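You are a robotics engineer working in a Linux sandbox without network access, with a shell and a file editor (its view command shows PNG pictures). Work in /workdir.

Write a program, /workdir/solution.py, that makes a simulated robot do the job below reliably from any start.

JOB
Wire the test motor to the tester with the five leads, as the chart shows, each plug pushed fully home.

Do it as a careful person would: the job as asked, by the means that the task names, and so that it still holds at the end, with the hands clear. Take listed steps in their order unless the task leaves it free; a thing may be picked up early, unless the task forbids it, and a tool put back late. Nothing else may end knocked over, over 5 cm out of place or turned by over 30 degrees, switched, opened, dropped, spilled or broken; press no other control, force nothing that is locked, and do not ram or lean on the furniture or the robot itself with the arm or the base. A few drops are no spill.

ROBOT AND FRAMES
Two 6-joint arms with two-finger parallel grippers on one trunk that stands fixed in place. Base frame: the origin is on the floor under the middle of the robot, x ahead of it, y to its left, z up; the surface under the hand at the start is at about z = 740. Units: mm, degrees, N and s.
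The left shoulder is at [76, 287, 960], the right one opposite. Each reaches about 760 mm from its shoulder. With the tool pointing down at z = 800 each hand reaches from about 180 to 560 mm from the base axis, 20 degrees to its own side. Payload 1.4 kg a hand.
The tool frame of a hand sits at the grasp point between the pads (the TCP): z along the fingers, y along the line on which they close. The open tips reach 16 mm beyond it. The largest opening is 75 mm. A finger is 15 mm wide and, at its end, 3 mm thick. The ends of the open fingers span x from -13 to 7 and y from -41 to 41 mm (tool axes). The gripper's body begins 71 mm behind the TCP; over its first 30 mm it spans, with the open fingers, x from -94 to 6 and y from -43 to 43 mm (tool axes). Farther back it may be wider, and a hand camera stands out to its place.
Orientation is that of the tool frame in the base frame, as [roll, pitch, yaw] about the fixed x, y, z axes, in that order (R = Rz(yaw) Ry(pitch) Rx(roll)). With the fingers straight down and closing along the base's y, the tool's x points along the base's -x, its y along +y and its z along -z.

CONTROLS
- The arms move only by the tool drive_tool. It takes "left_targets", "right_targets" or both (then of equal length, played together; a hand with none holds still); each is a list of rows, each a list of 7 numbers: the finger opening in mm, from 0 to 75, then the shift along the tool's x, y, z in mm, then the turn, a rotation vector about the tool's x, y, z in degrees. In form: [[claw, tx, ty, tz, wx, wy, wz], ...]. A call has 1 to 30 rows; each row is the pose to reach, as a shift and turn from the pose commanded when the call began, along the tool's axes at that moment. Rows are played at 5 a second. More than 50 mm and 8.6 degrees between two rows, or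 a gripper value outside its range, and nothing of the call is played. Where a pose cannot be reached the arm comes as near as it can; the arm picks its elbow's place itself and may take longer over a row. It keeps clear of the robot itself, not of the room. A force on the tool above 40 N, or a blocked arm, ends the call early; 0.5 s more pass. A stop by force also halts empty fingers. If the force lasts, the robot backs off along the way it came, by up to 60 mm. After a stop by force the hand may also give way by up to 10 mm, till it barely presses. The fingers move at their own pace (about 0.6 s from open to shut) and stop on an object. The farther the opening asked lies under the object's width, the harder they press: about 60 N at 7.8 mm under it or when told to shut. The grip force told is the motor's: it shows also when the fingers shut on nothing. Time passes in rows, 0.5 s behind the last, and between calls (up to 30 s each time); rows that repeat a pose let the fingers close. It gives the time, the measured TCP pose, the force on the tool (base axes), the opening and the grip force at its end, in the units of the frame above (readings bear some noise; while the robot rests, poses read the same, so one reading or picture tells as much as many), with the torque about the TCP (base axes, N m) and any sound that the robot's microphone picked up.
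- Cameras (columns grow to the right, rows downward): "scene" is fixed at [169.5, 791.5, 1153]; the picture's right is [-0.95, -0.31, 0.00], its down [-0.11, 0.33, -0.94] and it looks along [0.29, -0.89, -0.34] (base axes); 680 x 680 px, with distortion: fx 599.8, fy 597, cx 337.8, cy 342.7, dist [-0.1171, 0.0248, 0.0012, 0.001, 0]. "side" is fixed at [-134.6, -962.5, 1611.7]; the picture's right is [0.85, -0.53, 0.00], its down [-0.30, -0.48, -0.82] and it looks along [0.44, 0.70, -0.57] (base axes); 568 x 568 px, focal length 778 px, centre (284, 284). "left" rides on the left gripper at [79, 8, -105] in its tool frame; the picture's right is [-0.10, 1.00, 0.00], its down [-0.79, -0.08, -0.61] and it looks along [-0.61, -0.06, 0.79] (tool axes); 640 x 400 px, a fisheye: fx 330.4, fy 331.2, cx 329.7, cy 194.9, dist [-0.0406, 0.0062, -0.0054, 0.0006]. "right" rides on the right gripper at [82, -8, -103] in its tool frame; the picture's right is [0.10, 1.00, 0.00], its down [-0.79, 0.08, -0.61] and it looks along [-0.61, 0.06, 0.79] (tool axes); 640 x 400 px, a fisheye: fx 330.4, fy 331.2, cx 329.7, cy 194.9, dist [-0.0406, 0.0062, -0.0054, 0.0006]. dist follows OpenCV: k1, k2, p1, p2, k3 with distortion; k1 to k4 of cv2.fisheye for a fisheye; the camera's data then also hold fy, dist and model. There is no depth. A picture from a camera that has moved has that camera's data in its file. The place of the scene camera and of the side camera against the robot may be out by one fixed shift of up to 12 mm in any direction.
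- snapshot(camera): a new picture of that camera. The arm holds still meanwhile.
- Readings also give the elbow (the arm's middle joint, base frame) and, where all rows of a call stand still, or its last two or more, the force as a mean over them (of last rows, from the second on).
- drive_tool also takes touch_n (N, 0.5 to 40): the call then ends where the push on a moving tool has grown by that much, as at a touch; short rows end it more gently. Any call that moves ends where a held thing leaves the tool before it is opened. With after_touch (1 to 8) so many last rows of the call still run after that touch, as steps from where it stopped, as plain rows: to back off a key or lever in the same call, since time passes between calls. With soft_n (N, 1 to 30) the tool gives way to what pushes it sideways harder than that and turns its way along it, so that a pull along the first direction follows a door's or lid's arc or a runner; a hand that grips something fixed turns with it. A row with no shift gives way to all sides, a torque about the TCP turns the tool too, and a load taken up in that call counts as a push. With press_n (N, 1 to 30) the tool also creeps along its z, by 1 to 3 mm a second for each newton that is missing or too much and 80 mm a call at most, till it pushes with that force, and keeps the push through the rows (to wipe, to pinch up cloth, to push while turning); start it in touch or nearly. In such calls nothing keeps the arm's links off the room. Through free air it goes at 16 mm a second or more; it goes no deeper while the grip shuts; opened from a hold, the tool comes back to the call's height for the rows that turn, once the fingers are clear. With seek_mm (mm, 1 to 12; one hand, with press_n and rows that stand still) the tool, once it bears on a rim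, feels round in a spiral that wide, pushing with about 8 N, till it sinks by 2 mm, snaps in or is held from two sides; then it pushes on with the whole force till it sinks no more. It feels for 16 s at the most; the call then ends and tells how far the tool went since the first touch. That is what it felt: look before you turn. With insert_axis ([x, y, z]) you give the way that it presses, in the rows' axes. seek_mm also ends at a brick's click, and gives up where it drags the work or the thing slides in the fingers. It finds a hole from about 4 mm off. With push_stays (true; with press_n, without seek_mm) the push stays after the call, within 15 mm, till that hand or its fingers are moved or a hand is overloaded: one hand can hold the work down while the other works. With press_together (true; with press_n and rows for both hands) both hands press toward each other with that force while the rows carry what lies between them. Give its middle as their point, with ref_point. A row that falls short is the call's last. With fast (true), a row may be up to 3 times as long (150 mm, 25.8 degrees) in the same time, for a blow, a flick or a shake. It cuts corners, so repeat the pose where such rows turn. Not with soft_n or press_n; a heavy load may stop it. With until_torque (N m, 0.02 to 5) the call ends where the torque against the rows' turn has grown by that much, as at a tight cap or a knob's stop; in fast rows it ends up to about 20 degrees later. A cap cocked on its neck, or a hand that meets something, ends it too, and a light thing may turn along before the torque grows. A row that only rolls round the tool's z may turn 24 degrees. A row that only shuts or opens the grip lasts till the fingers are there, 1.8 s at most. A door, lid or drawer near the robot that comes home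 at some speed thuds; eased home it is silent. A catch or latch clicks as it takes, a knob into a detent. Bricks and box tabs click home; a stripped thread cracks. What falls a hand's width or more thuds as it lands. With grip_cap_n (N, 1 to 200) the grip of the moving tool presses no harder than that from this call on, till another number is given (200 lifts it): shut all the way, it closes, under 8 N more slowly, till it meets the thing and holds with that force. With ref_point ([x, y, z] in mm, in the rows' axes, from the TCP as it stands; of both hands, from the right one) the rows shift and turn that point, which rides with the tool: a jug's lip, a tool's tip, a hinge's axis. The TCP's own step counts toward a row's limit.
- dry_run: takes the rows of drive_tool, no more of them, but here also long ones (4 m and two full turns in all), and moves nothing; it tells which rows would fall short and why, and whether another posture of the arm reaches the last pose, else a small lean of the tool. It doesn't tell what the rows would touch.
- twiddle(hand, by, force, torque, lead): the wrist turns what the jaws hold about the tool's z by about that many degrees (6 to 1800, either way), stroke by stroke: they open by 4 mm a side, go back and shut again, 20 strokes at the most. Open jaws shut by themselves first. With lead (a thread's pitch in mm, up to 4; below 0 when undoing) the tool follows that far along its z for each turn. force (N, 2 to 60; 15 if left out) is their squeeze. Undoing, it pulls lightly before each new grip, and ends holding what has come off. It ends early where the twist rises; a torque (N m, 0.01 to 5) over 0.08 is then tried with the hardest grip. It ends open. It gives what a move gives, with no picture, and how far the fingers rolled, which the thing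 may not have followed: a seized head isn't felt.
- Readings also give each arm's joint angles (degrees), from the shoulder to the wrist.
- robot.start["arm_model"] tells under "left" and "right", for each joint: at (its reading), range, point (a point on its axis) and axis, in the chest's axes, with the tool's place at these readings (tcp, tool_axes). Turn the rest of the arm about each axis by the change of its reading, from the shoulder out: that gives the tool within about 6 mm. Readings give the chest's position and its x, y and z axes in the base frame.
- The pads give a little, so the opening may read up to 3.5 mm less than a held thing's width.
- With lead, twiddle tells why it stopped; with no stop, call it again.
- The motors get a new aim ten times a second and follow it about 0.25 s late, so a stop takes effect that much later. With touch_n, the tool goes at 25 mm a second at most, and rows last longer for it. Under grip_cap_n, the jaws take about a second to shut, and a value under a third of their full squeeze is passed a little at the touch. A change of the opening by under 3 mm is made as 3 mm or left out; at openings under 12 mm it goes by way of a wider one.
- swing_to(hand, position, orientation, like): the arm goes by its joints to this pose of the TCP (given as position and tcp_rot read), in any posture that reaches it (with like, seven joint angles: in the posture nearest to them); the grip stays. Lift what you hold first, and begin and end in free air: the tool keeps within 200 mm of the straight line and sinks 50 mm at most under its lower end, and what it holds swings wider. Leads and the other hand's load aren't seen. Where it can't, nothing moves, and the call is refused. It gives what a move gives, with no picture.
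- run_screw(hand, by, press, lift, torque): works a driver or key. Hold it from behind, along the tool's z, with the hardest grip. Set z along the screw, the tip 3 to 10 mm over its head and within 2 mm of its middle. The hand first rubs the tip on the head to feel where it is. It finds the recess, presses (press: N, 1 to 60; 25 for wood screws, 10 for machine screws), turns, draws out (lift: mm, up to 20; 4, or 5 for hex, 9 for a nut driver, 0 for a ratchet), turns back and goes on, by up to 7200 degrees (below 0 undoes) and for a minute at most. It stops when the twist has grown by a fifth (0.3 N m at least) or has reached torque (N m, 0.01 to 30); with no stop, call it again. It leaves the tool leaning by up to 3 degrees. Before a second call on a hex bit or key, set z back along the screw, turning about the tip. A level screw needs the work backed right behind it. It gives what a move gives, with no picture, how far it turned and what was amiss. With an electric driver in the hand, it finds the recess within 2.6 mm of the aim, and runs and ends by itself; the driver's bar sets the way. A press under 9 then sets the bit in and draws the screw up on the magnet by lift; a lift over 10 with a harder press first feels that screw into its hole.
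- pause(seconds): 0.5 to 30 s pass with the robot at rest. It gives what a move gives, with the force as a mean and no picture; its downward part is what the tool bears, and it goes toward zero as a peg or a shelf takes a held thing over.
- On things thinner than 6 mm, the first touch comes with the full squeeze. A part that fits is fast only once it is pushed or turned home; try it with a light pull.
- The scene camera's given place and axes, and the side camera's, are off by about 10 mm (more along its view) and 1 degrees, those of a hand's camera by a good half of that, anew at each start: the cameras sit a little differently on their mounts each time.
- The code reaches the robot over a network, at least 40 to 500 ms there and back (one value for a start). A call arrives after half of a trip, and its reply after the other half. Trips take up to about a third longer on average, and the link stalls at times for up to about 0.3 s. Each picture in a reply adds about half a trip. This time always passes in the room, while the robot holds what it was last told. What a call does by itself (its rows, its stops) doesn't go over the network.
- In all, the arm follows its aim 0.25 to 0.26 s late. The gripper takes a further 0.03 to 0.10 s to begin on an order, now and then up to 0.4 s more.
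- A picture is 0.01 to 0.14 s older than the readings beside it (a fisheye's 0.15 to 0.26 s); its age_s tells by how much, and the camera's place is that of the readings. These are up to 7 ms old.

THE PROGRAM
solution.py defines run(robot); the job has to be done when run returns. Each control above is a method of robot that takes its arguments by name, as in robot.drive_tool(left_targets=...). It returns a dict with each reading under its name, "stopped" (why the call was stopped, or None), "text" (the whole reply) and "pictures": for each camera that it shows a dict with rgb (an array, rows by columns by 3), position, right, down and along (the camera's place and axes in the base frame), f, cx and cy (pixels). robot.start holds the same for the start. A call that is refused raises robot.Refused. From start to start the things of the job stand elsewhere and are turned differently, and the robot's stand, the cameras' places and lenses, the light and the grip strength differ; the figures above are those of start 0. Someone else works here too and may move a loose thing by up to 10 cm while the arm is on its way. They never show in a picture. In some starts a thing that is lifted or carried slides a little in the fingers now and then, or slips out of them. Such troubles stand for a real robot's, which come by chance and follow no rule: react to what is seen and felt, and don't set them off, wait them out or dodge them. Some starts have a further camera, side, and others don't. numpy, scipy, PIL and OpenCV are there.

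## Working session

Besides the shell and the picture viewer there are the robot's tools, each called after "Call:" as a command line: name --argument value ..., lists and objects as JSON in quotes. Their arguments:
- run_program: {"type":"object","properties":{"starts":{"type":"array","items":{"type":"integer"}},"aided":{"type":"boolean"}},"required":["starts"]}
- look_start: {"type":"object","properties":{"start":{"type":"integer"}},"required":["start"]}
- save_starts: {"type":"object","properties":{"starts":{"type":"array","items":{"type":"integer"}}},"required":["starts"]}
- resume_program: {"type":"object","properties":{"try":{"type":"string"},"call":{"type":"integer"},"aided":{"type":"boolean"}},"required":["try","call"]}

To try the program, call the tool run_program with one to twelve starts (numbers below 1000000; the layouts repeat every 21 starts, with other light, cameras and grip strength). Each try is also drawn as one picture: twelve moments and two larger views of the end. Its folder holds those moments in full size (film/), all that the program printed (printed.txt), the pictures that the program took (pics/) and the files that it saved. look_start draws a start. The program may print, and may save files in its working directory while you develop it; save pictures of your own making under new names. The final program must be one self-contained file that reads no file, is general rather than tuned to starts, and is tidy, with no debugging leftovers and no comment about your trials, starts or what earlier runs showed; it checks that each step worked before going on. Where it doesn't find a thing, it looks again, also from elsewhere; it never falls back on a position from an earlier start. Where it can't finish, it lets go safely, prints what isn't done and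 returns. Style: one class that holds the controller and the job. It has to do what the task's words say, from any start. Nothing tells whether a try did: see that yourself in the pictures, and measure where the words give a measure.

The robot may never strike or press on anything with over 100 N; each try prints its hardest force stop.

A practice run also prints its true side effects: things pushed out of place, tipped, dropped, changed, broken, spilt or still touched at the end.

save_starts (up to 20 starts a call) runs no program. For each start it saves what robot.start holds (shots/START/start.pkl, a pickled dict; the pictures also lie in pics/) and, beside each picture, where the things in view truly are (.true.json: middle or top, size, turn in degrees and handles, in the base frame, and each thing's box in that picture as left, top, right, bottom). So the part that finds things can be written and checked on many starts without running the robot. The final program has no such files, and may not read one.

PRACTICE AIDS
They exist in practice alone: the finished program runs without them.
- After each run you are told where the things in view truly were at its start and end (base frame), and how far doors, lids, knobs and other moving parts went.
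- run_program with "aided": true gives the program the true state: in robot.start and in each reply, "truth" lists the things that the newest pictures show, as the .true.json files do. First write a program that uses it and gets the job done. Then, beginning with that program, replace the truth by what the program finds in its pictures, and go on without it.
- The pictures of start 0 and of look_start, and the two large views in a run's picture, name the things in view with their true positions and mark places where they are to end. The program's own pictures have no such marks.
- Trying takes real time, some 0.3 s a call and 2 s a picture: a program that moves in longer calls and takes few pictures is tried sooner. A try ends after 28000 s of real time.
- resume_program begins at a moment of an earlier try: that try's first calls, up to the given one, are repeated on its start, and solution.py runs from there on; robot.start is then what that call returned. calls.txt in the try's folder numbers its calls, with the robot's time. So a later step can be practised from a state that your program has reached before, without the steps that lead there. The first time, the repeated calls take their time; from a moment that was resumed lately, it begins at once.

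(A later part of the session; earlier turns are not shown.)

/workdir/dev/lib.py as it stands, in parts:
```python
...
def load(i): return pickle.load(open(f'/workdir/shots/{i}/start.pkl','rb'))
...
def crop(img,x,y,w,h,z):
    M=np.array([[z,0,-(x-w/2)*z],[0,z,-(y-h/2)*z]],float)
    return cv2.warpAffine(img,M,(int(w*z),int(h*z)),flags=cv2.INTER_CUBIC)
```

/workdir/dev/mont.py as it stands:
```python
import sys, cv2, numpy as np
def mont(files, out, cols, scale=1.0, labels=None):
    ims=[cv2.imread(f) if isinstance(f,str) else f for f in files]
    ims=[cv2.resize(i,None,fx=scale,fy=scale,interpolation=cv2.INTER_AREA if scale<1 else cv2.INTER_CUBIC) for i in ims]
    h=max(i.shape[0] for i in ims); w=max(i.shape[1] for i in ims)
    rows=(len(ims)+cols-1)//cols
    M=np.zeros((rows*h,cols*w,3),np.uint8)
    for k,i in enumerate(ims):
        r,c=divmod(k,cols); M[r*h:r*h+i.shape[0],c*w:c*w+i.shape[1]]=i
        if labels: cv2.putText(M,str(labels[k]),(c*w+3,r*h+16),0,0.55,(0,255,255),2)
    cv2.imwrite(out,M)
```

```bash
cd /workdir && cat > dev/zoom.py <<'EOF'
from off import *
import os
# zoom.py RUN cols zoom w h cx cy n...   (crop of the picture turned upright; n = my call number)
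def files(run):
    d=sorted(glob.glob('/workdir/runs/%s*'%run))[-1]
    log=pickle.load(open(d+'/log.pkl','rb'))
    fs=sorted([f for f in glob.glob(d+'/pics/*.png') if int(os.path.basename(f).split('_')[0])>0],key=lambda f:int(os.path.basename(f).split('_')[0]))
    ns=[e[0] for e in log if e[1]=='snapshot']
    return dict(zip(ns,fs[-len(ns):] if len(fs)>len(ns) else fs))
if __name__=='__main__':
    F=files(sys.argv[1]); cols=int(sys.argv[2]); z=float(sys.argv[3]); W,H,cx,cy=map(int,sys.argv[4:8]); ims=[]; L=[]
    for n in sys.argv[8:]:
        f=F[int(n)]; im=cv2.imread(f)[::-1,::-1]
        off=(-8 if 'left' in f else 28)
        im=(255*(im/255.)**.75).astype(np.uint8); ims.append(crop(im,cx+off,cy,W,H,z)); L.append('#'+n+os.path.basename(f)[3:-4])
    mont(ims,'/workdir/view/a.png',cols,1,L)
EOF
cat runs/021_start0/notes.txt | cut -c1-200 | sed -n 1,140p
```

```text
#0 travel left 9 room 64 need 8 0 0
#2 travel right 9 room 64 need 8 0 0
#4 travel left 6 room 66 need 8 0 0
#6 travel right 6 room 65 need 8 0 0
#8 travel left 4 room 72 need 8 0 0
#10 travel right 4 room 95 need 8 0 0
#12 travel left 8 room 64 need 8 0 0
#14 travel right 8 room 64 need 8 0 0
#16 travel left 8 room 36 need 8 0 0
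#18 travel right 8 room 39 need 8 0 0
#20 [5, 5, 5, 5, 10, 9, 9, 9, 9, 8] ['0.2', '0.0', '0.2', '0.2', '0.3', '0.2', '0.3', '0.2', '0.2', '0.3'] [520.7  85.2] [ 520.2 -186.9] -0.0 -0.1 edge 169
#20 travel left 6 room 41 need 8 0 0
#24 travel right 6 room 38 need 8 0 0
#28 dict_items([('brown', (('tester', 0), ('motor', 1))), ('red', (('tester', 3), ('motor', 3))), ('yellow', (('tester', 4), ('motor', 2))), ('green', (('tester', 2), ('motor', 4))), ('blue', (('teste
#28 MARK left
#28 travel left 12 room 124 need 8 0 0
#30 travel right 12 room 144 need 8 0 0
#32 scan brown 1.58 (410 259 746 y91 p-0.1) T(426 261 746 t90) brown 1.53 (407 -285 746 y-90 p-0.8) T(421 -287 746 t90) red 1.61 (302 329 746 y91 p-0.4) T(316 330 746 t90) red 1.57 (309 -215 746 y-84 
#32 PLAN green ('motor', 4) right {'swivel': 12.0, 'tilt': 38.0, 'roll': 0.0, 'slide': 0.0, 'along': -7.4, 'gap': 26.1, 'room': 9.8, 'cost': 3.0} None
#32 travel left 9 room 125 need 8 0 0
#33 travel right 15 room 11 need 8 0 0
#35 spot [np.float64(0.82), np.float64(0.85)] (479 -317 744 y-89 p1.0) T(488 -314 746 t90)
#37 down [-0.4  0.1  3.6 -0.1  0.3  0.1]
#38 gap 11.5 [9.5 0.  2.9] [0.  0.7]
#40 held 0.25 [8.5 0.3 3.3] [-0.1  1.3]
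#40 travel right 15 room 8 need 7 0 0
#42 sight 9 True tip [-27.9   1.5  -3.8] bias [-0.   1.4 -0.6  0.  -0.1  0. ] (463 -275 782 y-1 p-1.1) T(472 -275 783 t88)
#42 held 0.25 [9.3 0.4 2.9] [-0.1  0.6]
#44 sight 10 True tip [-3.7  0.3  0.6] bias [-1.1  1.3  0.5 -0.  -0.1 -0.3] (487 -276 786 y-0 p-0.0) T(497 -277 787 t89)
#45 press 1 ((0, 0),) tip [ 3.8 -0.  -0. ]  (495 -277 785 y0 p-0.1) T(504 -277 786 t89)
#46 press 3.5 ((0, 0),) tip [ 7.  -0.  -0.1]  (498 -277 785 y0 p-0.0) T(507 -277 786 t89)
#47 press 5 ((0, 0),) tip [ 8.2 -0.7  0.3]  (499 -278 785 y0 p-0.0) T(507 -277 786 t88)
#48 press 8 [(0, 0)] tip [14.6 -1.1  1.5]  (506 -278 786 y0 p0.8) T(513 -277 785 t89)
#49 press 12 [(0, 0)] tip [17.3 -0.8  2. ]  (508 -278 787 y0 p0.5) T(515 -277 786 t89)
#50 STOP right stopped in row 4 (right hand): the arm was blocked; the commanded pose is now the measured one []
#50 press 15 [(0, 0)] tip [14.   0.2 -0.3]  (505 -277 785 y0 p-0.7) T(514 -277 786 t88)
#51 hard [14.7 -0.7 -9.6] False
#53 sight 9 True tip [ 1.3 -1.6 -9.7] bias [-4.8  1.6  4.1 -0.4 -0.2 -0.9] (495 -278 787 y-1 p-24.1) T(514 -277 786 t87)
#56 MARK right
#56 travel right 8 room 1 need -1 0 0
#59 travel left 9 room 122 need 8 0 0
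#61 scan brown 1.66 (410 258 746 y90 p0.5) T(426 261 746 t90) brown 1.56 (404 -284 746 y-89 p-0.9) T(421 -287 746 t90) red 1.61 (302 329 746 y90 p-0.4) T(316 330 746 t90) red 1.55 (306 -214 746 y-86 p
#61 PLAN green ('tester', 2) right {'swivel': 0.0, 'tilt': 38.0, 'roll': 0.0, 'slide': 0.0, 'along': -7.4, 'gap': 23.0, 'room': 15.9, 'cost': 1.2} None
#61 travel left 9 room 125 need 8 0 0
#62 travel right 20 room 11 need 8 80 35
#64 spot [np.float64(0.32), np.float64(0.35)] (463 211 750 y81 p-0.9) T(471 206 747 t90)
#64 MARK right
#64 travel right 20 room 11 need 8 0 35
#66 travel left 9 room 121 need 8 0 0
#68 scan brown 1.60 (410 258 746 y90 p0.4) T(426 261 746 t90) brown 1.54 (405 -284 746 y-89 p-1.0) T(421 -287 746 t90) red 1.66 (302 328 746 y91 p-0.4) T(316 330 746 t90) red 1.56 (307 -214 746 y-86 p
#68 PLAN green ('tester', 2) left {'swivel': 0.0, 'tilt': 38.0, 'roll': 0.0, 'slide': 0.0, 'along': -7.4, 'gap': 23.0, 'room': 17.7, 'cost': 1.2} None
#68 travel right 6 room 125 need 8 0 0
#69 travel left 16 room 11 need 8 0 0
#71 spot [np.float64(0.25), np.float64(0.5)] (460 208 747 y81 p-0.7) T(471 206 747 t90)
#74 down [-2.7 -0.3  2.3 -0.4  0.4  0.2]
#75 gap 11.4 [9.8 0.  4.2] [ 0.  -0.4]
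#77 held 0.20 [10.  0.  4.] [ 0.2 -0.4]
#77 travel left 18 room 11 need 8 55 0
#79 sight 8 True tip [-25.8   4.2   0.6] bias [-0.4  0.6 -0.8  0.2  0.1  0.4] (466 88 786 y2 p-0.7) T(477 88 786 t91)
#79 held 0.43 [10.2 -0.2  4.3] [0.8 0.4]
#81 sight 8 True tip [-8.6 -2.2 -3.6] bias [-1.7 -1.3 -0.6  0.2  0.1 -0.1] (483 83 782 y-0 p-1.1) T(494 83 782 t89)
#83 sight 9 True tip [-2.1  1.8 -1.3] bias [-1.4 -1.9 -0.6  0.2  0.1  0.1] (490 87 784 y1 p0.1) T(501 87 784 t91)
#85 sight 9 True tip [-2.1  1.6  0.5] bias [-1.3 -1.7 -0.8  0.1  0.1  0.1] (490 87 786 y-0 p-0.3) T(501 87 786 t90)
#87 sight 9 True tip [-4.4  0.4  1.4] bias [-1.4 -1.1 -0.5  0.1  0.  -0.3] (487 86 786 y-0 p0.3) T(498 85 786 t91)
#88 press 1 ((0, 0),) tip [3.  1.2 0.3]  (495 87 785 y-0 p-0.4) T(505 85 785 t90)
#89 press 3.5 ((0, 0),) tip [5.7 1.5 0.8]  (497 87 786 y0 p-0.6) T(507 85 785 t90)
#90 press 5 ((0, 0),) tip [11.1  2.   1.6]  (503 87 787 y0 p-0.1) T(512 85 785 t90)
#91 press 8 [(0, 0)] tip [14.   2.7  1.5]  (506 88 787 y0 p-0.1) T(514 85 785 t90)
#92 press 12 [(0, 0)] tip [16.3  3.2  2.5]  (508 88 788 y0 p-0.2) T(515 85 785 t90)
#93 press 15 [(0, 0)] tip [21.2  3.9  3.2] SNAP (513 89 788 y0 p0.3) T(519 85 785 t90)
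#95 sight 8 False tip [16.3  0.3 -0.4] bias [-1.9 -2.2 -1.4  0.1 -0.1 -0.1] (508 85 785 y0 p-0.4) T(519 85 785 t90)
#98 MARK left
#98 travel left 8 room 14 need 8 0 0
#100 travel right 6 room 119 need 8 0 0
#102 scan brown 1.68 (410 259 746 y91 p0.2) T(426 261 746 t90) brown 1.20 (408 -293 745 y-86 p-1.9) T(421 -287 746 t90) red 1.66 (302 329 746 y91 p-0.5) T(316 330 746 t90) red 1.56 (309 -216 746 y-85 
#102 PLAN yellow ('motor', 2) right {'swivel': 0.0, 'tilt': 38.0, 'roll': 0.0, 'slide': 0.0, 'along': -7.4, 'gap': 23.0, 'room': 28.6, 'cost': 1.2} None
#102 travel left 9 room 125 need 8 0 0
#103 travel right 14 room 11 need 8 0 0
#105 spot [np.float64(0.88), np.float64(0.88)] (444 -186 748 y-60 p-0.2) T(456 -188 747 t90)
#108 down [-0.  -1.2  1.1  0.1 -0.1 -0.1]
#109 gap 11.5 [8.4 0.  5.6] [ 0.  -0.2]
#111 held 0.73 [8.9 0.2 5.3] [-0.2  0.6]
#111 travel right 15 room 11 need 8 55 0
#113 sight 8 True tip [-24.5   2.2   7.8] bias [-0.6  0.7 -0.1 -0.2  0.1 -0.1] (467 -185 793 y-0 p0.3) T(480 -185 792 t92)
#113 held 0.75 [9.4 0.3 5.1] [-0.3  0.9]
#115 sight 9 True tip [-1.9  0.1  1.4] bias [-0.4  0.2 -0.1 -0.1  0.2  0.2] (489 -187 787 y0 p-0.2) T(502 -187 786 t90)
#117 sight 9 True tip [-4.   1.2 -0.2] bias [-0.5  0.6  0.1 -0.1  0.4  0.2] (487 -185 785 y-0 p-0.1) T(500 -186 784 t91)
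#119 sight 9 True tip [-2.9 -0.7 -1.1] bias [-0.3  0.5  0.3 -0.1  0.5  0.2] (488 -188 784 y0 p0.1) T(501 -188 783 t91)
#121 sight 9 True tip [-2.9 -0.1  0.4] bias [-0.3  0.3  0.2 -0.1  0.6  0.2] (488 -187 785 y-0 p0.0) T(501 -187 785 t91)
#122 press 1 ((0, 0),) tip [ 2.3 -0.5  0.6]  (494 -187 786 y-0 p-0.3) T(505 -187 785 t90)
#123 press 3.5 ((0, 0),) tip [ 4.4 -1.2  1.2]  (496 -188 786 y-0 p-0.2) T(507 -187 785 t90)
#124 press 5 ((0, 0),) tip [ 5.6 -1.7  1.5]  (497 -189 787 y-0 p-0.2) T(508 -187 785 t90)
#125 press 8 [(0, 0)] tip [11.2 -2.   2.5]  (502 -189 787 y-0 p0.5) T(512 -187 785 t91)
#126 press 12 [(0, 0)] tip [14.4 -2.6  3.3]  (506 -189 788 y-0 p0.7) T(515 -187 785 t91)
#127 STOP right stopped in row 4 (right hand): the arm was blocked; the commanded pose is now the measured one []
#127 press 15 [(0, 0)] tip [15.6 -0.7  1.2] SNAP (507 -187 786 y-0 p-0.2) T(519 -187 785 t90)
#129 sight 7 False tip [15.4 -0.2  0.3] bias [-0.7  0.8 -0.7 -0.1  0.4  0.1] (507 -187 785 y-0 p-0.1) T(519 -187 785 t90)
#132 MARK right
#132 travel right 8 room 16 need 8 0 0
#135 travel left 9 room 118 need 8 0 0
#137 scan brown 1.59 (409 258 746 y90 p0.7) T(426 261 746 t90) brown 1.23 (403 -284 746 y93 p2.3) T(421 -287 746 t90) red 1.60 (301 329 746 y91 p-0.3) T(316 330 746 t90) red 1.56 (306 -214 746 y-86 p-
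#137 PLAN blue ('motor', 0) right {'swivel': 0.0, 'tilt': 38.0, 'roll': 0.0, 'slide': 0.0, 'along': -7.4, 'gap': 23.0, 'room': 28.3, 'cost': 1.2} None
#137 travel left 9 room 125 need 8 0 0
#138 travel right 16 room 11 need 8 0 0
#140 spot [np.float64(0.88), np.float64(0.88)] (416 -450 746 y-76 p0.5) T(429 -448 746 t90)
#143 down [-0.3 -0.4  1.6 -0.3 -0.3 -0.1]
#144 gap 11.4 [8.8 0.  5.2] [ 0.  -0.2]
#146 held 0.55 [6.9 0.4 5.3] [0.1 1.9]
#146 travel right 23 room 11 need 8 80 35
#148 sight 8 True tip [-29.1  -2.2   3.6] bias [-0.9 -0.2 -1.3 -0.3  0.1  0.2] (462 -99 789 y-0 p-0.2) T(472 -99 789 t91)
#148 held 0.38 [7.4 0.3 5.1] [-0.4  1.5]
#150 sight 8 True tip [-3.1  0.4  0.6] bias [-0.5 -0.3 -1.3 -0.4  0.2  0.1] (488 -96 786 y-0 p-0.1) T(499 -96 786 t90)
#151 press 1 ((0, 0),) tip [ 2.9 -0.7 -0. ]  (494 -97 785 y-0 p-0.2) T(504 -97 785 t90)
#152 press 3.5 ((0, 0),) tip [ 6.  -1.4  0.2]  (497 -98 785 y-0 p0.0) T(507 -97 785 t90)
#153 press 5 ((0, 0),) tip [ 7.3 -1.7  0.8]  (499 -99 786 y-0 p-0.3) T(507 -97 785 t89)
#154 press 8 [(0, 0)] tip [13.6 -2.3  1.5]  (505 -99 786 y-0 p0.5) T(513 -97 785 t90)
#155 press 12 [(0, 0)] tip [16.7 -3.6  2.2]  (508 -100 787 y-0 p0.0) T(515 -97 785 t89)
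#156 STOP right stopped in row 4 (right hand): the arm was blocked; the commanded pose is now the measured one []
#156 press 15 [(0, 0)] tip [17.6 -1.1  0.2] SNAP (509 -98 785 y-0 p-0.4) T(519 -97 785 t89)
#158 sight 6 False tip [18.1 -0.7 -0.5] bias [-0.2  0.1 -2.  -0.2  0.2  0. ] (509 -97 785 y-0 p-0.3) T(519 -97 785 t89)
#161 MARK right
#161 travel right 10 room 19 need 8 0 0
#164 travel left 9 room 117 need 8 0 0
#166 scan brown 1.58 (409 259 746 y91 p1.0) T(426 261 746 t90) brown 1.37 (403 -279 747 y92 p1.7) T(421 -287 746 t90) red 1.65 (301 329 746 y91 p-0.4) T(316 331 746 t90) red 1.57 (306 -213 747 y-83 p-
#166 PLAN brown ('tester', 0) left {'swivel': -12.0, 'tilt': 38.0, 'roll': 0.0, 'slide': 0.0, 'along': -7.4, 'gap': 26.1, 'room': 28.1, 'cost': 3.0} None
#166 travel right 6 room 125 need 8 0 0
#167 travel left 16 room 11 need 8 0 0
#169 spot [np.float64(0.83), np.float64(0.83)] (414 260 747 y90 p-0.3) T(426 261 746 t90)
#172 down [-6.6  1.6  0.7  0.1  1.4  0.3]
#173 gap 11.5 [8.8 0.  5.9] [ 0.  -0.6]
#175 held 0.35 [ 9.3 -0.2  5.9] [-0.5  0.3]
#175 travel left 18 room 11 need 8 55 0
#177 sight 7 True tip [-30.2   4.   -5.7] bias [ 2.6  0.5 -0.4 -0.  -0.1 -0.3] (462 179 780 y1 p-1.9) T(473 178 779 t91)
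#177 held 0.47 [ 9.  -0.1  6.1] [-0.3  0.8]
#179 sight 7 True tip [-16.8   0.5 -14.8] bias [-0.4 -1.6 -0.2  0.1 -0.2 -0.2] (475 175 771 y1 p-2.5) T(489 174 770 t88)
#181 sight 8 True tip [-3.9  1.7 -6.9] bias [-0.  -2.3 -0.9 -0.1 -0.2 -0.2] (488 177 779 y-0 p-1.4) T(501 177 778 t90)
#183 sight 8 True tip [-3.6  0.5  0.6] bias [-1.7 -2.3 -0.6 -0.1 -0.2  0.1] (488 176 786 y-0 p-0.0) T(503 175 784 t91)
#184 press 1 ((0, 0),) tip [0.  0.6 0.8]  (492 176 786 y-0 p-0.4) T(506 175 785 t90)
#185 press 3.5 ((0, 0),) tip [2.4 1.1 1.4]  (494 177 787 y-1 p-0.8) T(508 175 785 t90)
#186 press 5 ((0, 0),) tip [7.9 1.3 2.2]  (500 177 787 y-1 p-0.3) T(513 175 785 t90)
```

```bash
cd /workdir && cat runs/021_start0/notes.txt | cut -c1-190 | sed -n 141,400p | grep -v "travel\|scan\|MARK" | head -150; python3 dev/zoom.py 021 4 2 200 170 320 210 35 40 64 71 77 146 169 175 201 206 111 105
```

```text
#187 press 8 [(0, 0)] tip [9.8 1.7 2.6]  (502 177 788 y-0 p-0.3) T(514 175 785 t90)
#188 press 12 [(0, 0)] tip [11.9  1.9  3.2]  (504 177 788 y-0 p0.0) T(515 175 785 t90)
#189 press 15 [(0, 0)] tip [16.8  2.2  4. ] SNAP (509 178 789 y-0 p0.7) T(519 175 785 t91)
#191 sight 7 False tip [13.   0.2  0.8] bias [-1.5 -2.4 -0.1  0.1 -0.3 -0.1] (505 176 786 y-0 p-0.2) T(519 175 785 t91)
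#198 PLAN brown ('motor', 1) right {'swivel': 0.0, 'tilt': 38.0, 'roll': 0.0, 'slide': 0.0, 'along': -7.4, 'gap': 23.0, 'room': 28.7, 'cost': 1.2} None
#201 spot [np.float64(0.83), np.float64(0.83)] (405 -276 744 y89 p0.6) T(420 -283 747 t90)
#203 down [-1.9  0.6  2.4  0.3  0.5 -0.1]
#204 gap 11.5 [8.8 0.  4.3] [0. 0.]
#206 held 0.77 [9.5 0.4 4.6] [ 0.2 -0.1]
#208 sight 5 True tip [-34.4  -2.4  -1.3] bias [-0.6  0.7 -1.4 -0.2 -0.   0.1] (457 -144 784 y-0 p-1.2) T(460 -144 785 t93)
#208 held 0.52 [9.  0.5 4.6] [ 0.4 -0.1]
#210 sight 5 True tip [-12.6  -2.2  -7.5] bias [-1.1  0.7 -1.2 -0.2 -0.   0.2] (479 -144 778 y0 p-1.8) T(482 -145 779 t94)
#212 sight 5 True tip [-8.7 -3.2 -6.3] bias [-1.2  0.6 -1.2 -0.2  0.   0.3] (483 -145 780 y0 p-1.9) T(486 -145 780 t94)
#214 sight 5 True tip [-8.2 -2.7 -4.9] bias [-2.2  0.5 -1.5 -0.2  0.   0.6] (483 -145 781 y0 p-1.0) T(487 -145 781 t93)
#216 sight 7 True tip [-5.  -2.3 -2.2] bias [-1.3  0.8 -1.6 -0.2  0.2  0.1] (486 -144 783 y-1 p-0.5) T(489 -144 784 t92)
#217 press 1 ((0, 0),) tip [-1.5 -3.  -3.3]  (490 -145 782 y0 p-1.0) T(492 -146 783 t93)
#218 press 3.5 ((0, 0),) tip [ 4.1 -5.3 -1.5]  (495 -147 784 y-0 p-0.6) T(497 -147 784 t92)
#219 press 5 ((0, 0),) tip [ 5.5 -6.2 -1. ]  (497 -148 784 y-0 p-0.8) T(498 -148 784 t93)
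#220 press 8 [(0, 0)] tip [ 7.9 -7.4 -0.6]  (499 -149 785 y-0 p-0.5) T(500 -148 784 t93)
#221 press 12 [(0, 0)] tip [10.3 -8.1  0.2]  (502 -150 785 y-0 p-0.3) T(501 -149 784 t93)
#222 STOP right stopped in row 4 (right hand): the arm was blocked; the commanded pose is now the measured one []
#222 press 15 [(0, 0)] tip [ -7.   -7.7 -11. ]  (484 -150 776 y0 p-4.7) T(487 -150 778 t96)
#223 hard [  6.8  -8.8 -29.1] False
#225 sight 4 True tip [-12.3  -9.2 -30.1] bias [-4.1  4.2  0.9  0.3  0.2  0.4] (482 -152 769 y2 p-27.9) T(487 -153 772 t120)
#233 PLAN yellow ('tester', 4) left {'swivel': -12.0, 'tilt': 38.0, 'roll': 0.0, 'slide': 0.0, 'along': -7.4, 'gap': 26.1, 'room': 28.3, 'cost': 3.0} None
#236 spot [np.float64(0.83), np.float64(0.82)] (391 275 748 y94 p-0.6) T(402 275 747 t90)
#239 down [-11.9  -0.5   0.4   0.6   2.4  -0. ]
#240 gap 0.0 [11.4  0.   6.4] [ 0.  -1.2]
#246 PLAN yellow ('tester', 4) left {'swivel': 0.0, 'tilt': 38.0, 'roll': 0.0, 'slide': 0.0, 'along': -7.4, 'gap': 23.0, 'room': 24.9, 'cost': 1.2} None
#249 spot [np.float64(0.78), np.float64(0.75)] (429 273 748 y75 p-0.1) T(440 273 747 t90)
#252 down [-12.3   0.4   0.6   0.3   2.7   0.3]
#253 gap 0.0 [12.3  0.   6.3] [ 0.  -0.3]
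#259 PLAN yellow ('tester', 4) left {'swivel': 0.0, 'tilt': 38.0, 'roll': 0.0, 'slide': 0.0, 'along': -7.4, 'gap': 23.0, 'room': 18.3, 'cost': 1.2} None
#262 spot [np.float64(0.67), np.float64(0.67)] (442 270 749 y72 p0.5) T(454 272 746 t90)
#265 down [-11.    1.3  -0.3   0.9   2.2   0.1]
#266 gap 0.0 [11.3  0.   7.3] [0.  0.4]
#272 PLAN yellow ('tester', 4) left {'swivel': 0.0, 'tilt': 38.0, 'roll': 0.0, 'slide': 0.0, 'along': -7.4, 'gap': 23.0, 'room': 13.4, 'cost': 1.2} None
#275 spot [np.float64(0.75), np.float64(0.75)] (455 269 748 y68 p0.1) T(466 270 746 t90)
#278 down [-14.9   2.7   8.1   1.3   3.3  -0.3]
#279 gap 0.0 [12.5  0.   7.5] [ 0.  -0.4]
#285 PLAN yellow ('tester', 4) left {'swivel': 0.0, 'tilt': 38.0, 'roll': 0.0, 'slide': 0.0, 'along': -7.4, 'gap': 23.0, 'room': 13.0, 'cost': 1.2} None
#288 spot [np.float64(0.72), np.float64(0.7)] (457 269 748 y67 p0.5) T(469 271 746 t90)
#291 down [-7.  -0.  -0.4  0.6  1.3  0.4]
#292 gap 11.7 [11.8  0.   7.1] [0.  0.4]
#294 held 0.43 [12.8 -0.1  6.4] [ 0.4 -0.6]
#296 sight 6 True tip [-33.1   4.7  -2. ] bias [-2.8  1.  -0.5  0.2 -0.1 -0.1] (459 -1 784 y2 p-2.5) T(478 1 780 t87)
#296 held 0.57 [14.1  0.2  5.6] [ 1.5 -0.3]
#298 sight 6 True tip [-14.2   2.2 -19.7] bias [-2.3 -1.3 -1.5  0.3 -0.3  0.2] (478 -3 767 y1 p-3.8) T(493 -3 765 t86)
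#300 sight 6 True tip [-6.6  2.6 -5.5] bias [-3.  -1.1 -2.   0.4 -0.4 -0.1] (485 -2 780 y-0 p-0.7) T(501 -2 779 t89)
#302 sight 7 True tip [-4.8  0.4 -2.6] bias [-1.4 -1.7 -2.4  0.4 -0.4  0.3] (487 -5 783 y0 p-0.8) T(501 -5 782 t89)
#304 sight 7 True tip [-3.2  0.2  1.1] bias [-1.1 -1.4 -2.4  0.4 -0.4  0.3] (488 -4 786 y-1 p-0.1) T(502 -5 785 t90)
#305 press 1 ((0, 0),) tip [0.8 0.1 1.1]  (492 -4 786 y-1 p-0.4) T(506 -5 785 t90)
#306 press 3.5 ((0, 0),) tip [3.4 0.7 1.5]  (495 -4 787 y-1 p-0.6) T(508 -5 785 t89)
#307 press 5 ((0, 0),) tip [9.  1.  2.3]  (501 -4 787 y-0 p-0.3) T(513 -5 785 t90)
#308 press 8 [(0, 0)] tip [11.   2.2  2.4]  (503 -2 788 y-0 p-0.4) T(514 -5 785 t89)
#309 press 12 [(0, 0)] tip [13.3  3.4  2.9]  (505 -1 788 y-0 p-0.6) T(515 -5 785 t89)
#310 press 15 [(0, 0)] tip [18.5  4.   3.5] SNAP (510 -1 789 y0 p-0.3) T(519 -5 785 t89)
#312 sight 6 False tip [11.9 -0.2  0.7] bias [-2.3 -1.4 -1.4  0.4 -0.5  0. ] (504 -5 786 y-0 p-1.3) T(519 -5 785 t90)
#319 PLAN red ('motor', 3) right {'swivel': 12.0, 'tilt': 38.0, 'roll': 0.0, 'slide': 0.0, 'along': -7.4, 'gap': 26.1, 'room': 28.4, 'cost': 3.0} None
#322 spot [np.float64(0.9), np.float64(0.9)] (310 -216 746 y-82 p0.3) T(322 -216 747 t90)
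#325 down [ 1.3 -0.6  2.3  0.2 -0.3 -0.2]
#326 gap 11.5 [8.2 0.  4.5] [0.  0.2]
#328 held 0.70 [8.  0.4 4.3] [-0.5  1.1]
#330 sight 5 True tip [-24.5   3.7   5.7] bias [-0.8  1.2  0.2  0.   0.1 -0. ] (467 -228 791 y-0 p-0.0) T(477 -228 790 t90)
#330 held 0.47 [7.  0.3 4.4] [-0.6  1.4]
#332 sight 6 True tip [-3.2  0.3 -1. ] bias [-0.3  1.   0.4  0.   0.3  0.1] (488 -231 784 y-0 p-0.1) T(500 -232 784 t90)
#334 sight 6 True tip [-1.8 -0.4  0.3] bias [-0.5  0.7  0.6 -0.   0.5  0. ] (489 -232 785 y-0 p-0.1) T(501 -232 785 t90)
#335 press 1 ((0, 0),) tip [ 0.1 -0.3  0.5]  (491 -232 786 y0 p-0.9) T(503 -232 785 t89)
#336 press 3.5 ((0, 0),) tip [ 4.8 -1.1  1. ]  (496 -233 786 y0 p-0.6) T(507 -232 785 t89)
#337 press 5 ((0, 0),) tip [ 6.  -1.4  1.5]  (497 -233 787 y0 p-0.5) T(507 -232 785 t89)
#338 press 8 [(0, 0)] tip [12.5 -1.7  2.4]  (504 -234 787 y0 p0.5) T(513 -232 785 t90)
#339 press 12 [(0, 0)] tip [15.3 -2.6  2.9]  (506 -234 788 y-0 p0.3) T(515 -232 785 t89)
#340 STOP right stopped in row 4 (right hand): the arm was blocked; the commanded pose is now the measured one []
#340 press 15 [(0, 0)] tip [15.9 -0.3  0.9] SNAP (507 -232 786 y0 p-0.4) T(519 -232 785 t89)
#342 sight 4 False tip [16.  -0.2  0.3] bias [-0.6  1.  -0.2  0.   0.5  0. ] (507 -232 785 y0 p-0.3) T(519 -232 785 t89)
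#350 PLAN blue ('tester', 1) right {'swivel': 0.0, 'tilt': 15.0, 'roll': 0.0, 'slide': 0.0, 'along': 0.0, 'gap': 23.0, 'room': 35.4, 'cost': 0.0} (array([330.2, 105.8, 746.5]), np.float64(80
#353 spot [np.float64(0.9), np.float64(0.9)] (311 54 747 y113 p-1.0) T(323 50 747 t89)
#355 down [ 0.   0.5  4.8  0.3 -0.3 -0.1]
#356 gap 11.5 [1.7 0.  2.7] [ 0.  21.9]
#365 PLAN blue ('tester', 1) left {'swivel': -24.0, 'tilt': 38.0, 'roll': 0.0, 'slide': 0.0, 'along': -7.4, 'gap': 30.0, 'room': 28.6, 'cost': 5.4} None
#368 spot [np.float64(0.47), np.float64(0.53)] (332 102 746 y81 p-0.0) T(342 101 746 t90)
#371 down [-14.1  -4.2   4.2  -1.5   3.9   0.5]
#372 gap 0.0 [19.6  0.   4.9] [0.  0.2]
#378 PLAN blue ('tester', 1) left {'swivel': -12.0, 'tilt': 38.0, 'roll': 0.0, 'slide': 0.0, 'along': -7.4, 'gap': 26.1, 'room': 28.4, 'cost': 3.0} None
#381 spot [np.float64(0.48), np.float64(0.5)] (346 107 746 y69 p-0.1) T(356 105 747 t90)
#384 down [-17.9  -2.4   9.2   0.    4.2  -0.1]
#385 gap 0.0 [21.8  0.   5.9] [0.  1.9]
#391 PLAN blue ('tester', 1) left {'swivel': -12.0, 'tilt': 38.0, 'roll': 0.0, 'slide': 0.0, 'along': -7.4, 'gap': 26.1, 'room': 28.5, 'cost': 3.0} None
#394 spot [np.float64(0.42), np.float64(0.4)] (344 102 749 y65 p0.6) T(359 106 746 t90)
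#397 down [-16.6  -0.1   0.5  -0.2   4.2   0.3]
#398 gap 0.0 [19.6  0.   8. ] [0.  2.8]
#404 PLAN blue ('tester', 1) left {'swivel': -12.0, 'tilt': 38.0, 'roll': 0.0, 'slide': 0.0, 'along': -7.4, 'gap': 26.1, 'room': 28.3, 'cost': 3.0} None
#407 spot [np.float64(0.38), np.float64(0.42)] (350 109 746 y65 p1.3) T(361 109 746 t90)
#410 down [-19.5   0.6   3.   -0.1   4.8   0.4]
#411 gap 0.0 [21.1  0.   5.6] [0.  3.9]
#417 PLAN blue ('tester', 1) left {'swivel': 0.0, 'tilt': 38.0, 'roll': 0.0, 'slide': 0.0, 'along': -7.4, 'gap': 23.0, 'room': 28.2, 'cost': 1.2} None
#420 spot [np.float64(0.4), np.float64(0.42)] (355 115 747 y61 p2.6) T(367 115 746 t90)
#423 down [-19.3   0.    2.6  -0.3   4.8   0.6]
#424 gap 0.0 [19.1  0.   6.1] [0.  4.9]
#430 PLAN blue ('tester', 1) left {'swivel': 0.0, 'tilt': 38.0, 'roll': 0.0, 'slide': 0.0, 'along': -7.4, 'gap': 23.0, 'room': 28.2, 'cost': 1.2} None
#433 spot [np.float64(0.37), np.float64(0.42)] (360 120 746 y59 p0.5) T(370 118 746 t90)
#436 down [-16.4  -2.4   9.5   0.1   4.1  -0.4]
#437 STOP left stopped in row 1 (left hand): the force on the tool passed its limit at 40 N (the readings are from after the stop); the commanded pose is now the measured one []
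#437 gap 0.0 [18.8  0.   3.5] [0.  1.8]
#444 PLAN blue ('tester', 1) left {'swivel': 0.0, 'tilt': 38.0, 'roll': 0.0, 'slide': 0.0, 'along': -7.4, 'gap': 23.0, 'room': 28.3, 'cost': 1.2} None
#447 spot [np.float64(0.73), np.float64(0.77)] (368 126 744 y54 p1.4) T(376 123 747 t90)
#450 down [-1.   0.5  4.8 -0.3 -0.2  0.1]
#451 gap 11.4 [8.4 0.  0.4] [0.  0.8]
#453 held 0.27 [11.   0.3  0.8] [0.  0.4]
#455 sight 4 False tip [-26.4  -1.3   1.9] bias [-0.8 -1.3 -0.6  0.1  0.  -0.1] (465 129 787 y1 p-0.1) T(474 128 789 t89)
#455 held 0.28 [9.9 0.1 0.7] [-0.1  0.4]
#457 sight 5 False tip [-5.2 -2.3 -2.7] bias [-1.3 -2.1 -0.6 -0.   0.  -0.2] (487 128 783 y-0 p-0.6) T(494 127 784 t88)
#459 sight 5 False tip [-2.4  1.3  1.6] bias [-1.4 -2.1 -1.   0.  -0.  -0. ] (489 132 787 y-0 p0.2) T(497 131 788 t89)
#461 sight 5 False tip [-3.   0.9  0.5] bias [-1.2 -2.1 -0.7 -0.  -0.  -0.1] (489 131 785 y-0 p0.0) T(496 131 787 t89)
#463 sight 5 False tip [-1.8  0.2  0.3] bias [-1.1 -2.1 -0.8 -0.  -0.  -0.1] (490 130 785 y0 p0.1) T(498 130 787 t89)
#464 press 1 ((0, 0),) tip [2.8 1.  0.4]  (495 131 785 y-0 p-0.1) T(501 131 787 t89)
#465 press 3.5 ((0, 0),) tip [ 7.7  0.9 -0. ]  (499 131 785 y0 p-0.0) T(506 130 786 t89)
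#466 press 5 ((0, 0),) tip [8.8 1.2 0.3]  (501 131 785 y-0 p-0.1) T(506 130 786 t89)
#467 press 8 [(0, 0)] tip [16.   1.5  0.9]  (508 132 786 y0 p0.7) T(513 130 785 t89)
#468 press 12 [(0, 0)] tip [18.8  2.3  1.6]  (511 133 786 y-0 p0.7) T(514 130 785 t89)
#469 STOP left stopped in row 4 (left hand): the arm was blocked; the commanded pose is now the measured one []
#469 press 15 [(0, 0)] tip [13.2  0.6 -1.6]  (505 131 784 y-0 p-1.0) T(512 130 786 t89)
#470 hard [13.6  2.5 -5.7] False
#471 STOP left stopped in row 2 (left hand): the force on the tool passed its limit at 43 N (the readings are from after the stop); the commanded pose is now the measured one []
#472 sight 6 True tip [10.7  0.9 -5. ] bias [-1.4 -2.1 -1.1  0.1  0.1 -0.2] (503 131 784 y-0 p-7.0) T(511 130 786 t87)
#480 PLAN red ('tester', 3) right {'swivel': 0.0, 'tilt': 38.0, 'roll': 0.0, 'slide': 0.0, 'along': -7.4, 'gap': 23.0, 'room': 28.3, 'cost': 1.2} None
#483 spot [np.float64(0.7), np.float64(0.88)] (302 224 750 y94 p2.0) T(314 215 747 t90)
#485 down [-1.8  0.9  4.4  0.4  1.1 -0.9]
#486 gap 11.5 [7.4 0.  2.5] [0.  1.3]
#488 held 0.52 [6.6 0.5 3.3] [-0.2  2.5]
#490 sight 3 True tip [-29.3  -1.   -0.9] bias [-0.9 -1.  -3.8 -0.6  0.   0. ] (462 40 785 y-1 p-1.2) T(470 40 787 t88)
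#490 held 0.78 [6.8 0.5 3.2] [-0.2  2.1]
#492 sight 4 True tip [-6.1 -1.  -4.8] bias [-0.9 -0.2 -3.4 -0.6  0.2 -0.1] (486 40 781 y-1 p-1.9) T(494 39 782 t86)
#494 sight 5 True tip [-3.9 -1.2 -3.7] bias [-0.7 -0.5 -3.3 -0.6  0.4 -0. ] (488 39 781 y0 p-0.3) T(496 38 783 t88)
#496 sight 5 True tip [-2.9 -1.2 -0.1] bias [-0.8 -0.5 -3.1 -0.6  0.6 -0.1] (489 39 785 y-0 p-0.4) T(497 38 786 t88)
#498 sight 5 True tip [-4.3 -0.2  1.8] bias [-1.2 -0.7 -3.1 -0.6  0.8  0. ] (487 40 787 y-0 p0.0) T(496 39 788 t89)
#499 press 1 ((0, 0),) tip [ 2.7 -0.9 -0.1]  (494 39 785 y0 p-0.1) T(503 39 786 t89)
#500 press 3.5 ((0, 0),) tip [ 7.3 -1.3  0.5]  (499 39 785 y-0 p0.2) T(506 40 786 t89)
#501 press 5 ((0, 0),) tip [ 8.8 -1.7  0.6]  (500 39 785 y-0 p0.2) T(507 40 786 t89)
#502 press 8 [(0, 0)] tip [16.  -2.7  0.9]  (508 38 786 y-0 p0.6) T(514 40 785 t89)
#503 press 12 [(0, 0)] tip [17.9 -4.4  1.3]  (510 36 786 y-1 p-0.2) T(514 40 786 t88)
#504 press 15 [(0, 0)] tip [19.1 -5.3  1.9]  (511 35 787 y-1 p-0.1) T(514 40 786 t88)
#505 press 15 [(2, 0), (0, 1.5), (-2, 0), (0, -1.5), (0, 0)] tip [19.8 -5.4  2.3] SNAP (512 35 787 y-1 p-0.2) T(514 40 786 t88)
#507 sight 4 False tip [14.2  0.2 -0.6] bias [-1.4 -0.2 -2.9 -0.6  0.8  0.1] (506 41 785 y-1 p-1.1) T(514 40 786 t88)
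```

View /workdir/view/a.png

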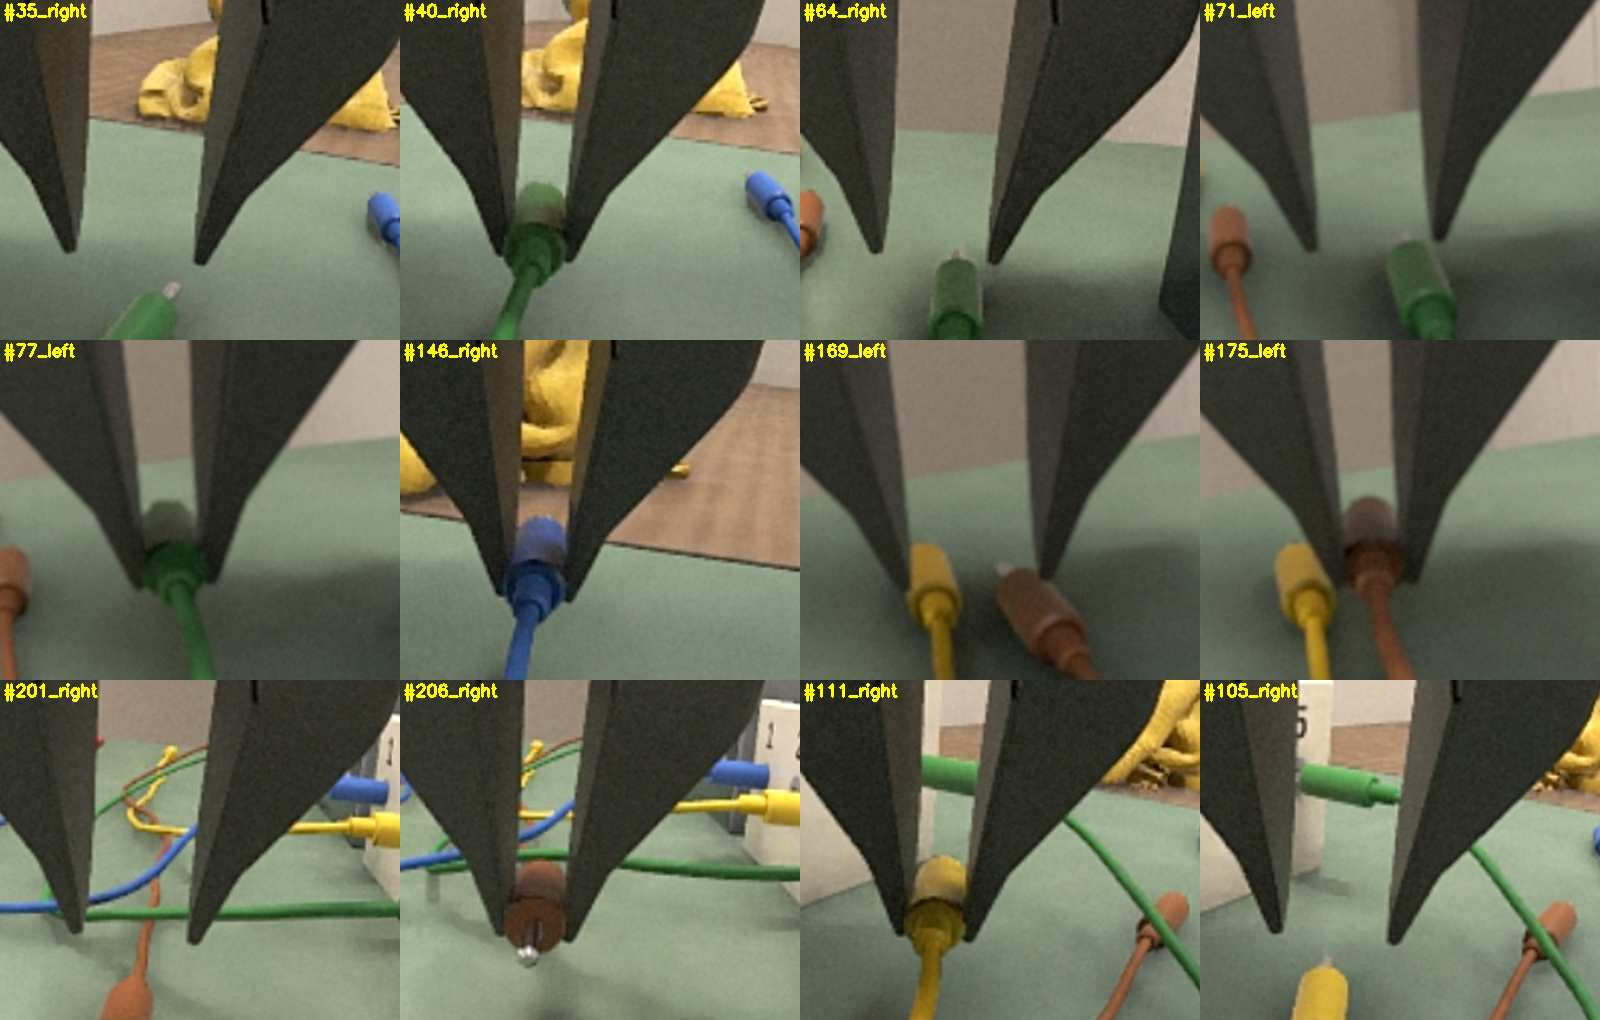

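```bash
cd /workdir && python3 - <<'EOF'
import pickle,numpy as np
log=pickle.load(open('runs/021_start0/log.pkl','rb'))
for e in log:
    n,name,k,r=e[:4]
    if r.get('heard'): print(n,name,r['heard'],r['time_s'])
for e in log:
    if e[0] in (93,505,506,507,508,509,510):
        r=e[3]; T=r.get('truth'); T=T['things'] if isinstance(T,dict) else T
        print(e[0],e[1],[ (t['name'],t['centre'],t.get('tilt')) for t in (T or []) if t['name']=='red plug'])
        if e[0] in (93,505): print(r['text'][:1500])
EOF
tail -5 runs/021_start0/calls.txt | cut -c1-300; ls runs/021_start0 runs/021_start0/film
```

```text
93 drive_tool snap 185.9
127 drive_tool snap 251.5
156 drive_tool snap 309.2
189 drive_tool snap 373.2
310 drive_tool snap 624.7
340 drive_tool snap 684.0
505 drive_tool snap 1025.8
93 drive_tool [('red plug', [316.0, 330.0, 746.0], 90), ('red plug', [322.0, -215.0, 746.0], 90)]
time_s: 185.9
left_position: [505.6, 85.6, 802.2]
left_tcp_rot: [-179.3, 39.1, 177.1]
left_wrist_force: [-18.0, 1.2, 3.1]
left_torque: [-0.01, -0.02, 0.04]
left_finger_gap: 11.4
left_grip_force: 60.1
left_joint angles: [29.1, 37.9, 0.0, 102.2, 3.5, 105.6, 20.9]
left_elbow: [219.0, 210.8, 1167.9]
right_position: [266.4, -488.3, 955.9]
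right_tcp_rot: [-177.3, 10.2, 178.7]
right_wrist_force: [0.9, 0.0, 0.1]
right_torque: [0.01, 0.03, -0.02]
right_finger_gap: 0.0
right_grip_force: 45.5
right_joint angles: [-39.4, 0.3, 0.0, 108.8, 61.1, 85.9, -37.5]
right_elbow: [77.0, -314.0, 1224.1]
left joints allow a turn about the tool's z of: [140.0, -90.0]
chest position: [-0.5, -0.1, 959.9]
chest axes: [[1.0, 0.0, 0.0004], [0.0, 1.0, 0.0], [-0.0004, 0.0, 1.0]]
heard: snap
stops so far: 1
505 drive_tool [('red plug', [514.0, 40.0, 786.0], 88), ('red plug', [519.0, -232.0, 785.0], 90)]
time_s: 1025.8
left_position: [272.5, 486.2, 958.9]
left_tcp_rot: [179.8, 12.4, 177.3]
left_wrist_force: [-0.4, 0.2, 1.8]
left_torque: [0.01, 0.04, 0.01]
left_finger_gap: 0.0
left_grip_force: 45.5
left_joint angles: [-40.1, 0.9, 0.0, 107.4, 62.4, 81.7, -42.1]
left_elbow: [78.0, 316.0, 1224.1]
right_position: [506.7, 47.4, 810.2]
right_tcp_rot: [178.6, 39.8, 176.6]
right_wrist_force: [-15.5, 1.6, 4.2]
right_torque: [0.11, -0.25, 0.03]
right_finger_gap: 11.5
right_grip_force: 60.2
right_joint angles: [42.9, 54.5, 0.0, 68.7, 26.0, 116.6, 38.4]
right_elbow: [231.9, -140.1, 1113.0]
right joints allow a turn about the tool's z of: [80.0, -160.0]
chest position: [-0.2, 0.1, 959.8]
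chest axes: [[1.0, 0.0, 0.0005], [0.0, 1.0, 0.0], [-0.0005, 0.0, 1.0]]
heard: snap
stops so far: 8, the hardest at 43 N
506 drive_tool [('red plug', [514.0, 40.0, 786.0], 88), ('red plug', [519.0, -232.0, 785.0], 90)]
507 snapshot [('red plug', [514.0, 40.0, 786.0], 88), ('red plug', [519.0, -232.0, 785.0], 90)]
508 drive_tool [('red plug', [514.0, 40.0, 785.0], 90), ('red plug', [519.0, -232.0, 785.0], 90)]
509 drive_tool [('red plug', [513.0, 40.0, 785.0], 90), ('red plug', [519.0, -232.0, 785.0], 90)]
510 snapshot [('red plug', [513.0, 40.0, 785.0], 90), ('red plug', [519.0, -232.0, 785.0], 90)]
506 1028.3 s drive_tool
507 1028.7 s snapshot
508 1030.7 s drive_tool
509 1033.2 s drive_tool
510 1033.6 s snapshot
runs/021_start0:
calls.txt
ck.pkl
film
film.png
log.pkl
notes.txt
pics
printed.txt
solution.py

runs/021_start0/film:
00_0s.png
01_42s.png
02_86s.png
03_115s.png
04_170s.png
05_242s.png
06_337s.png
07_470s.png
08_650s.png
09_760s.png
10_892s.png
11_1034s.png
```

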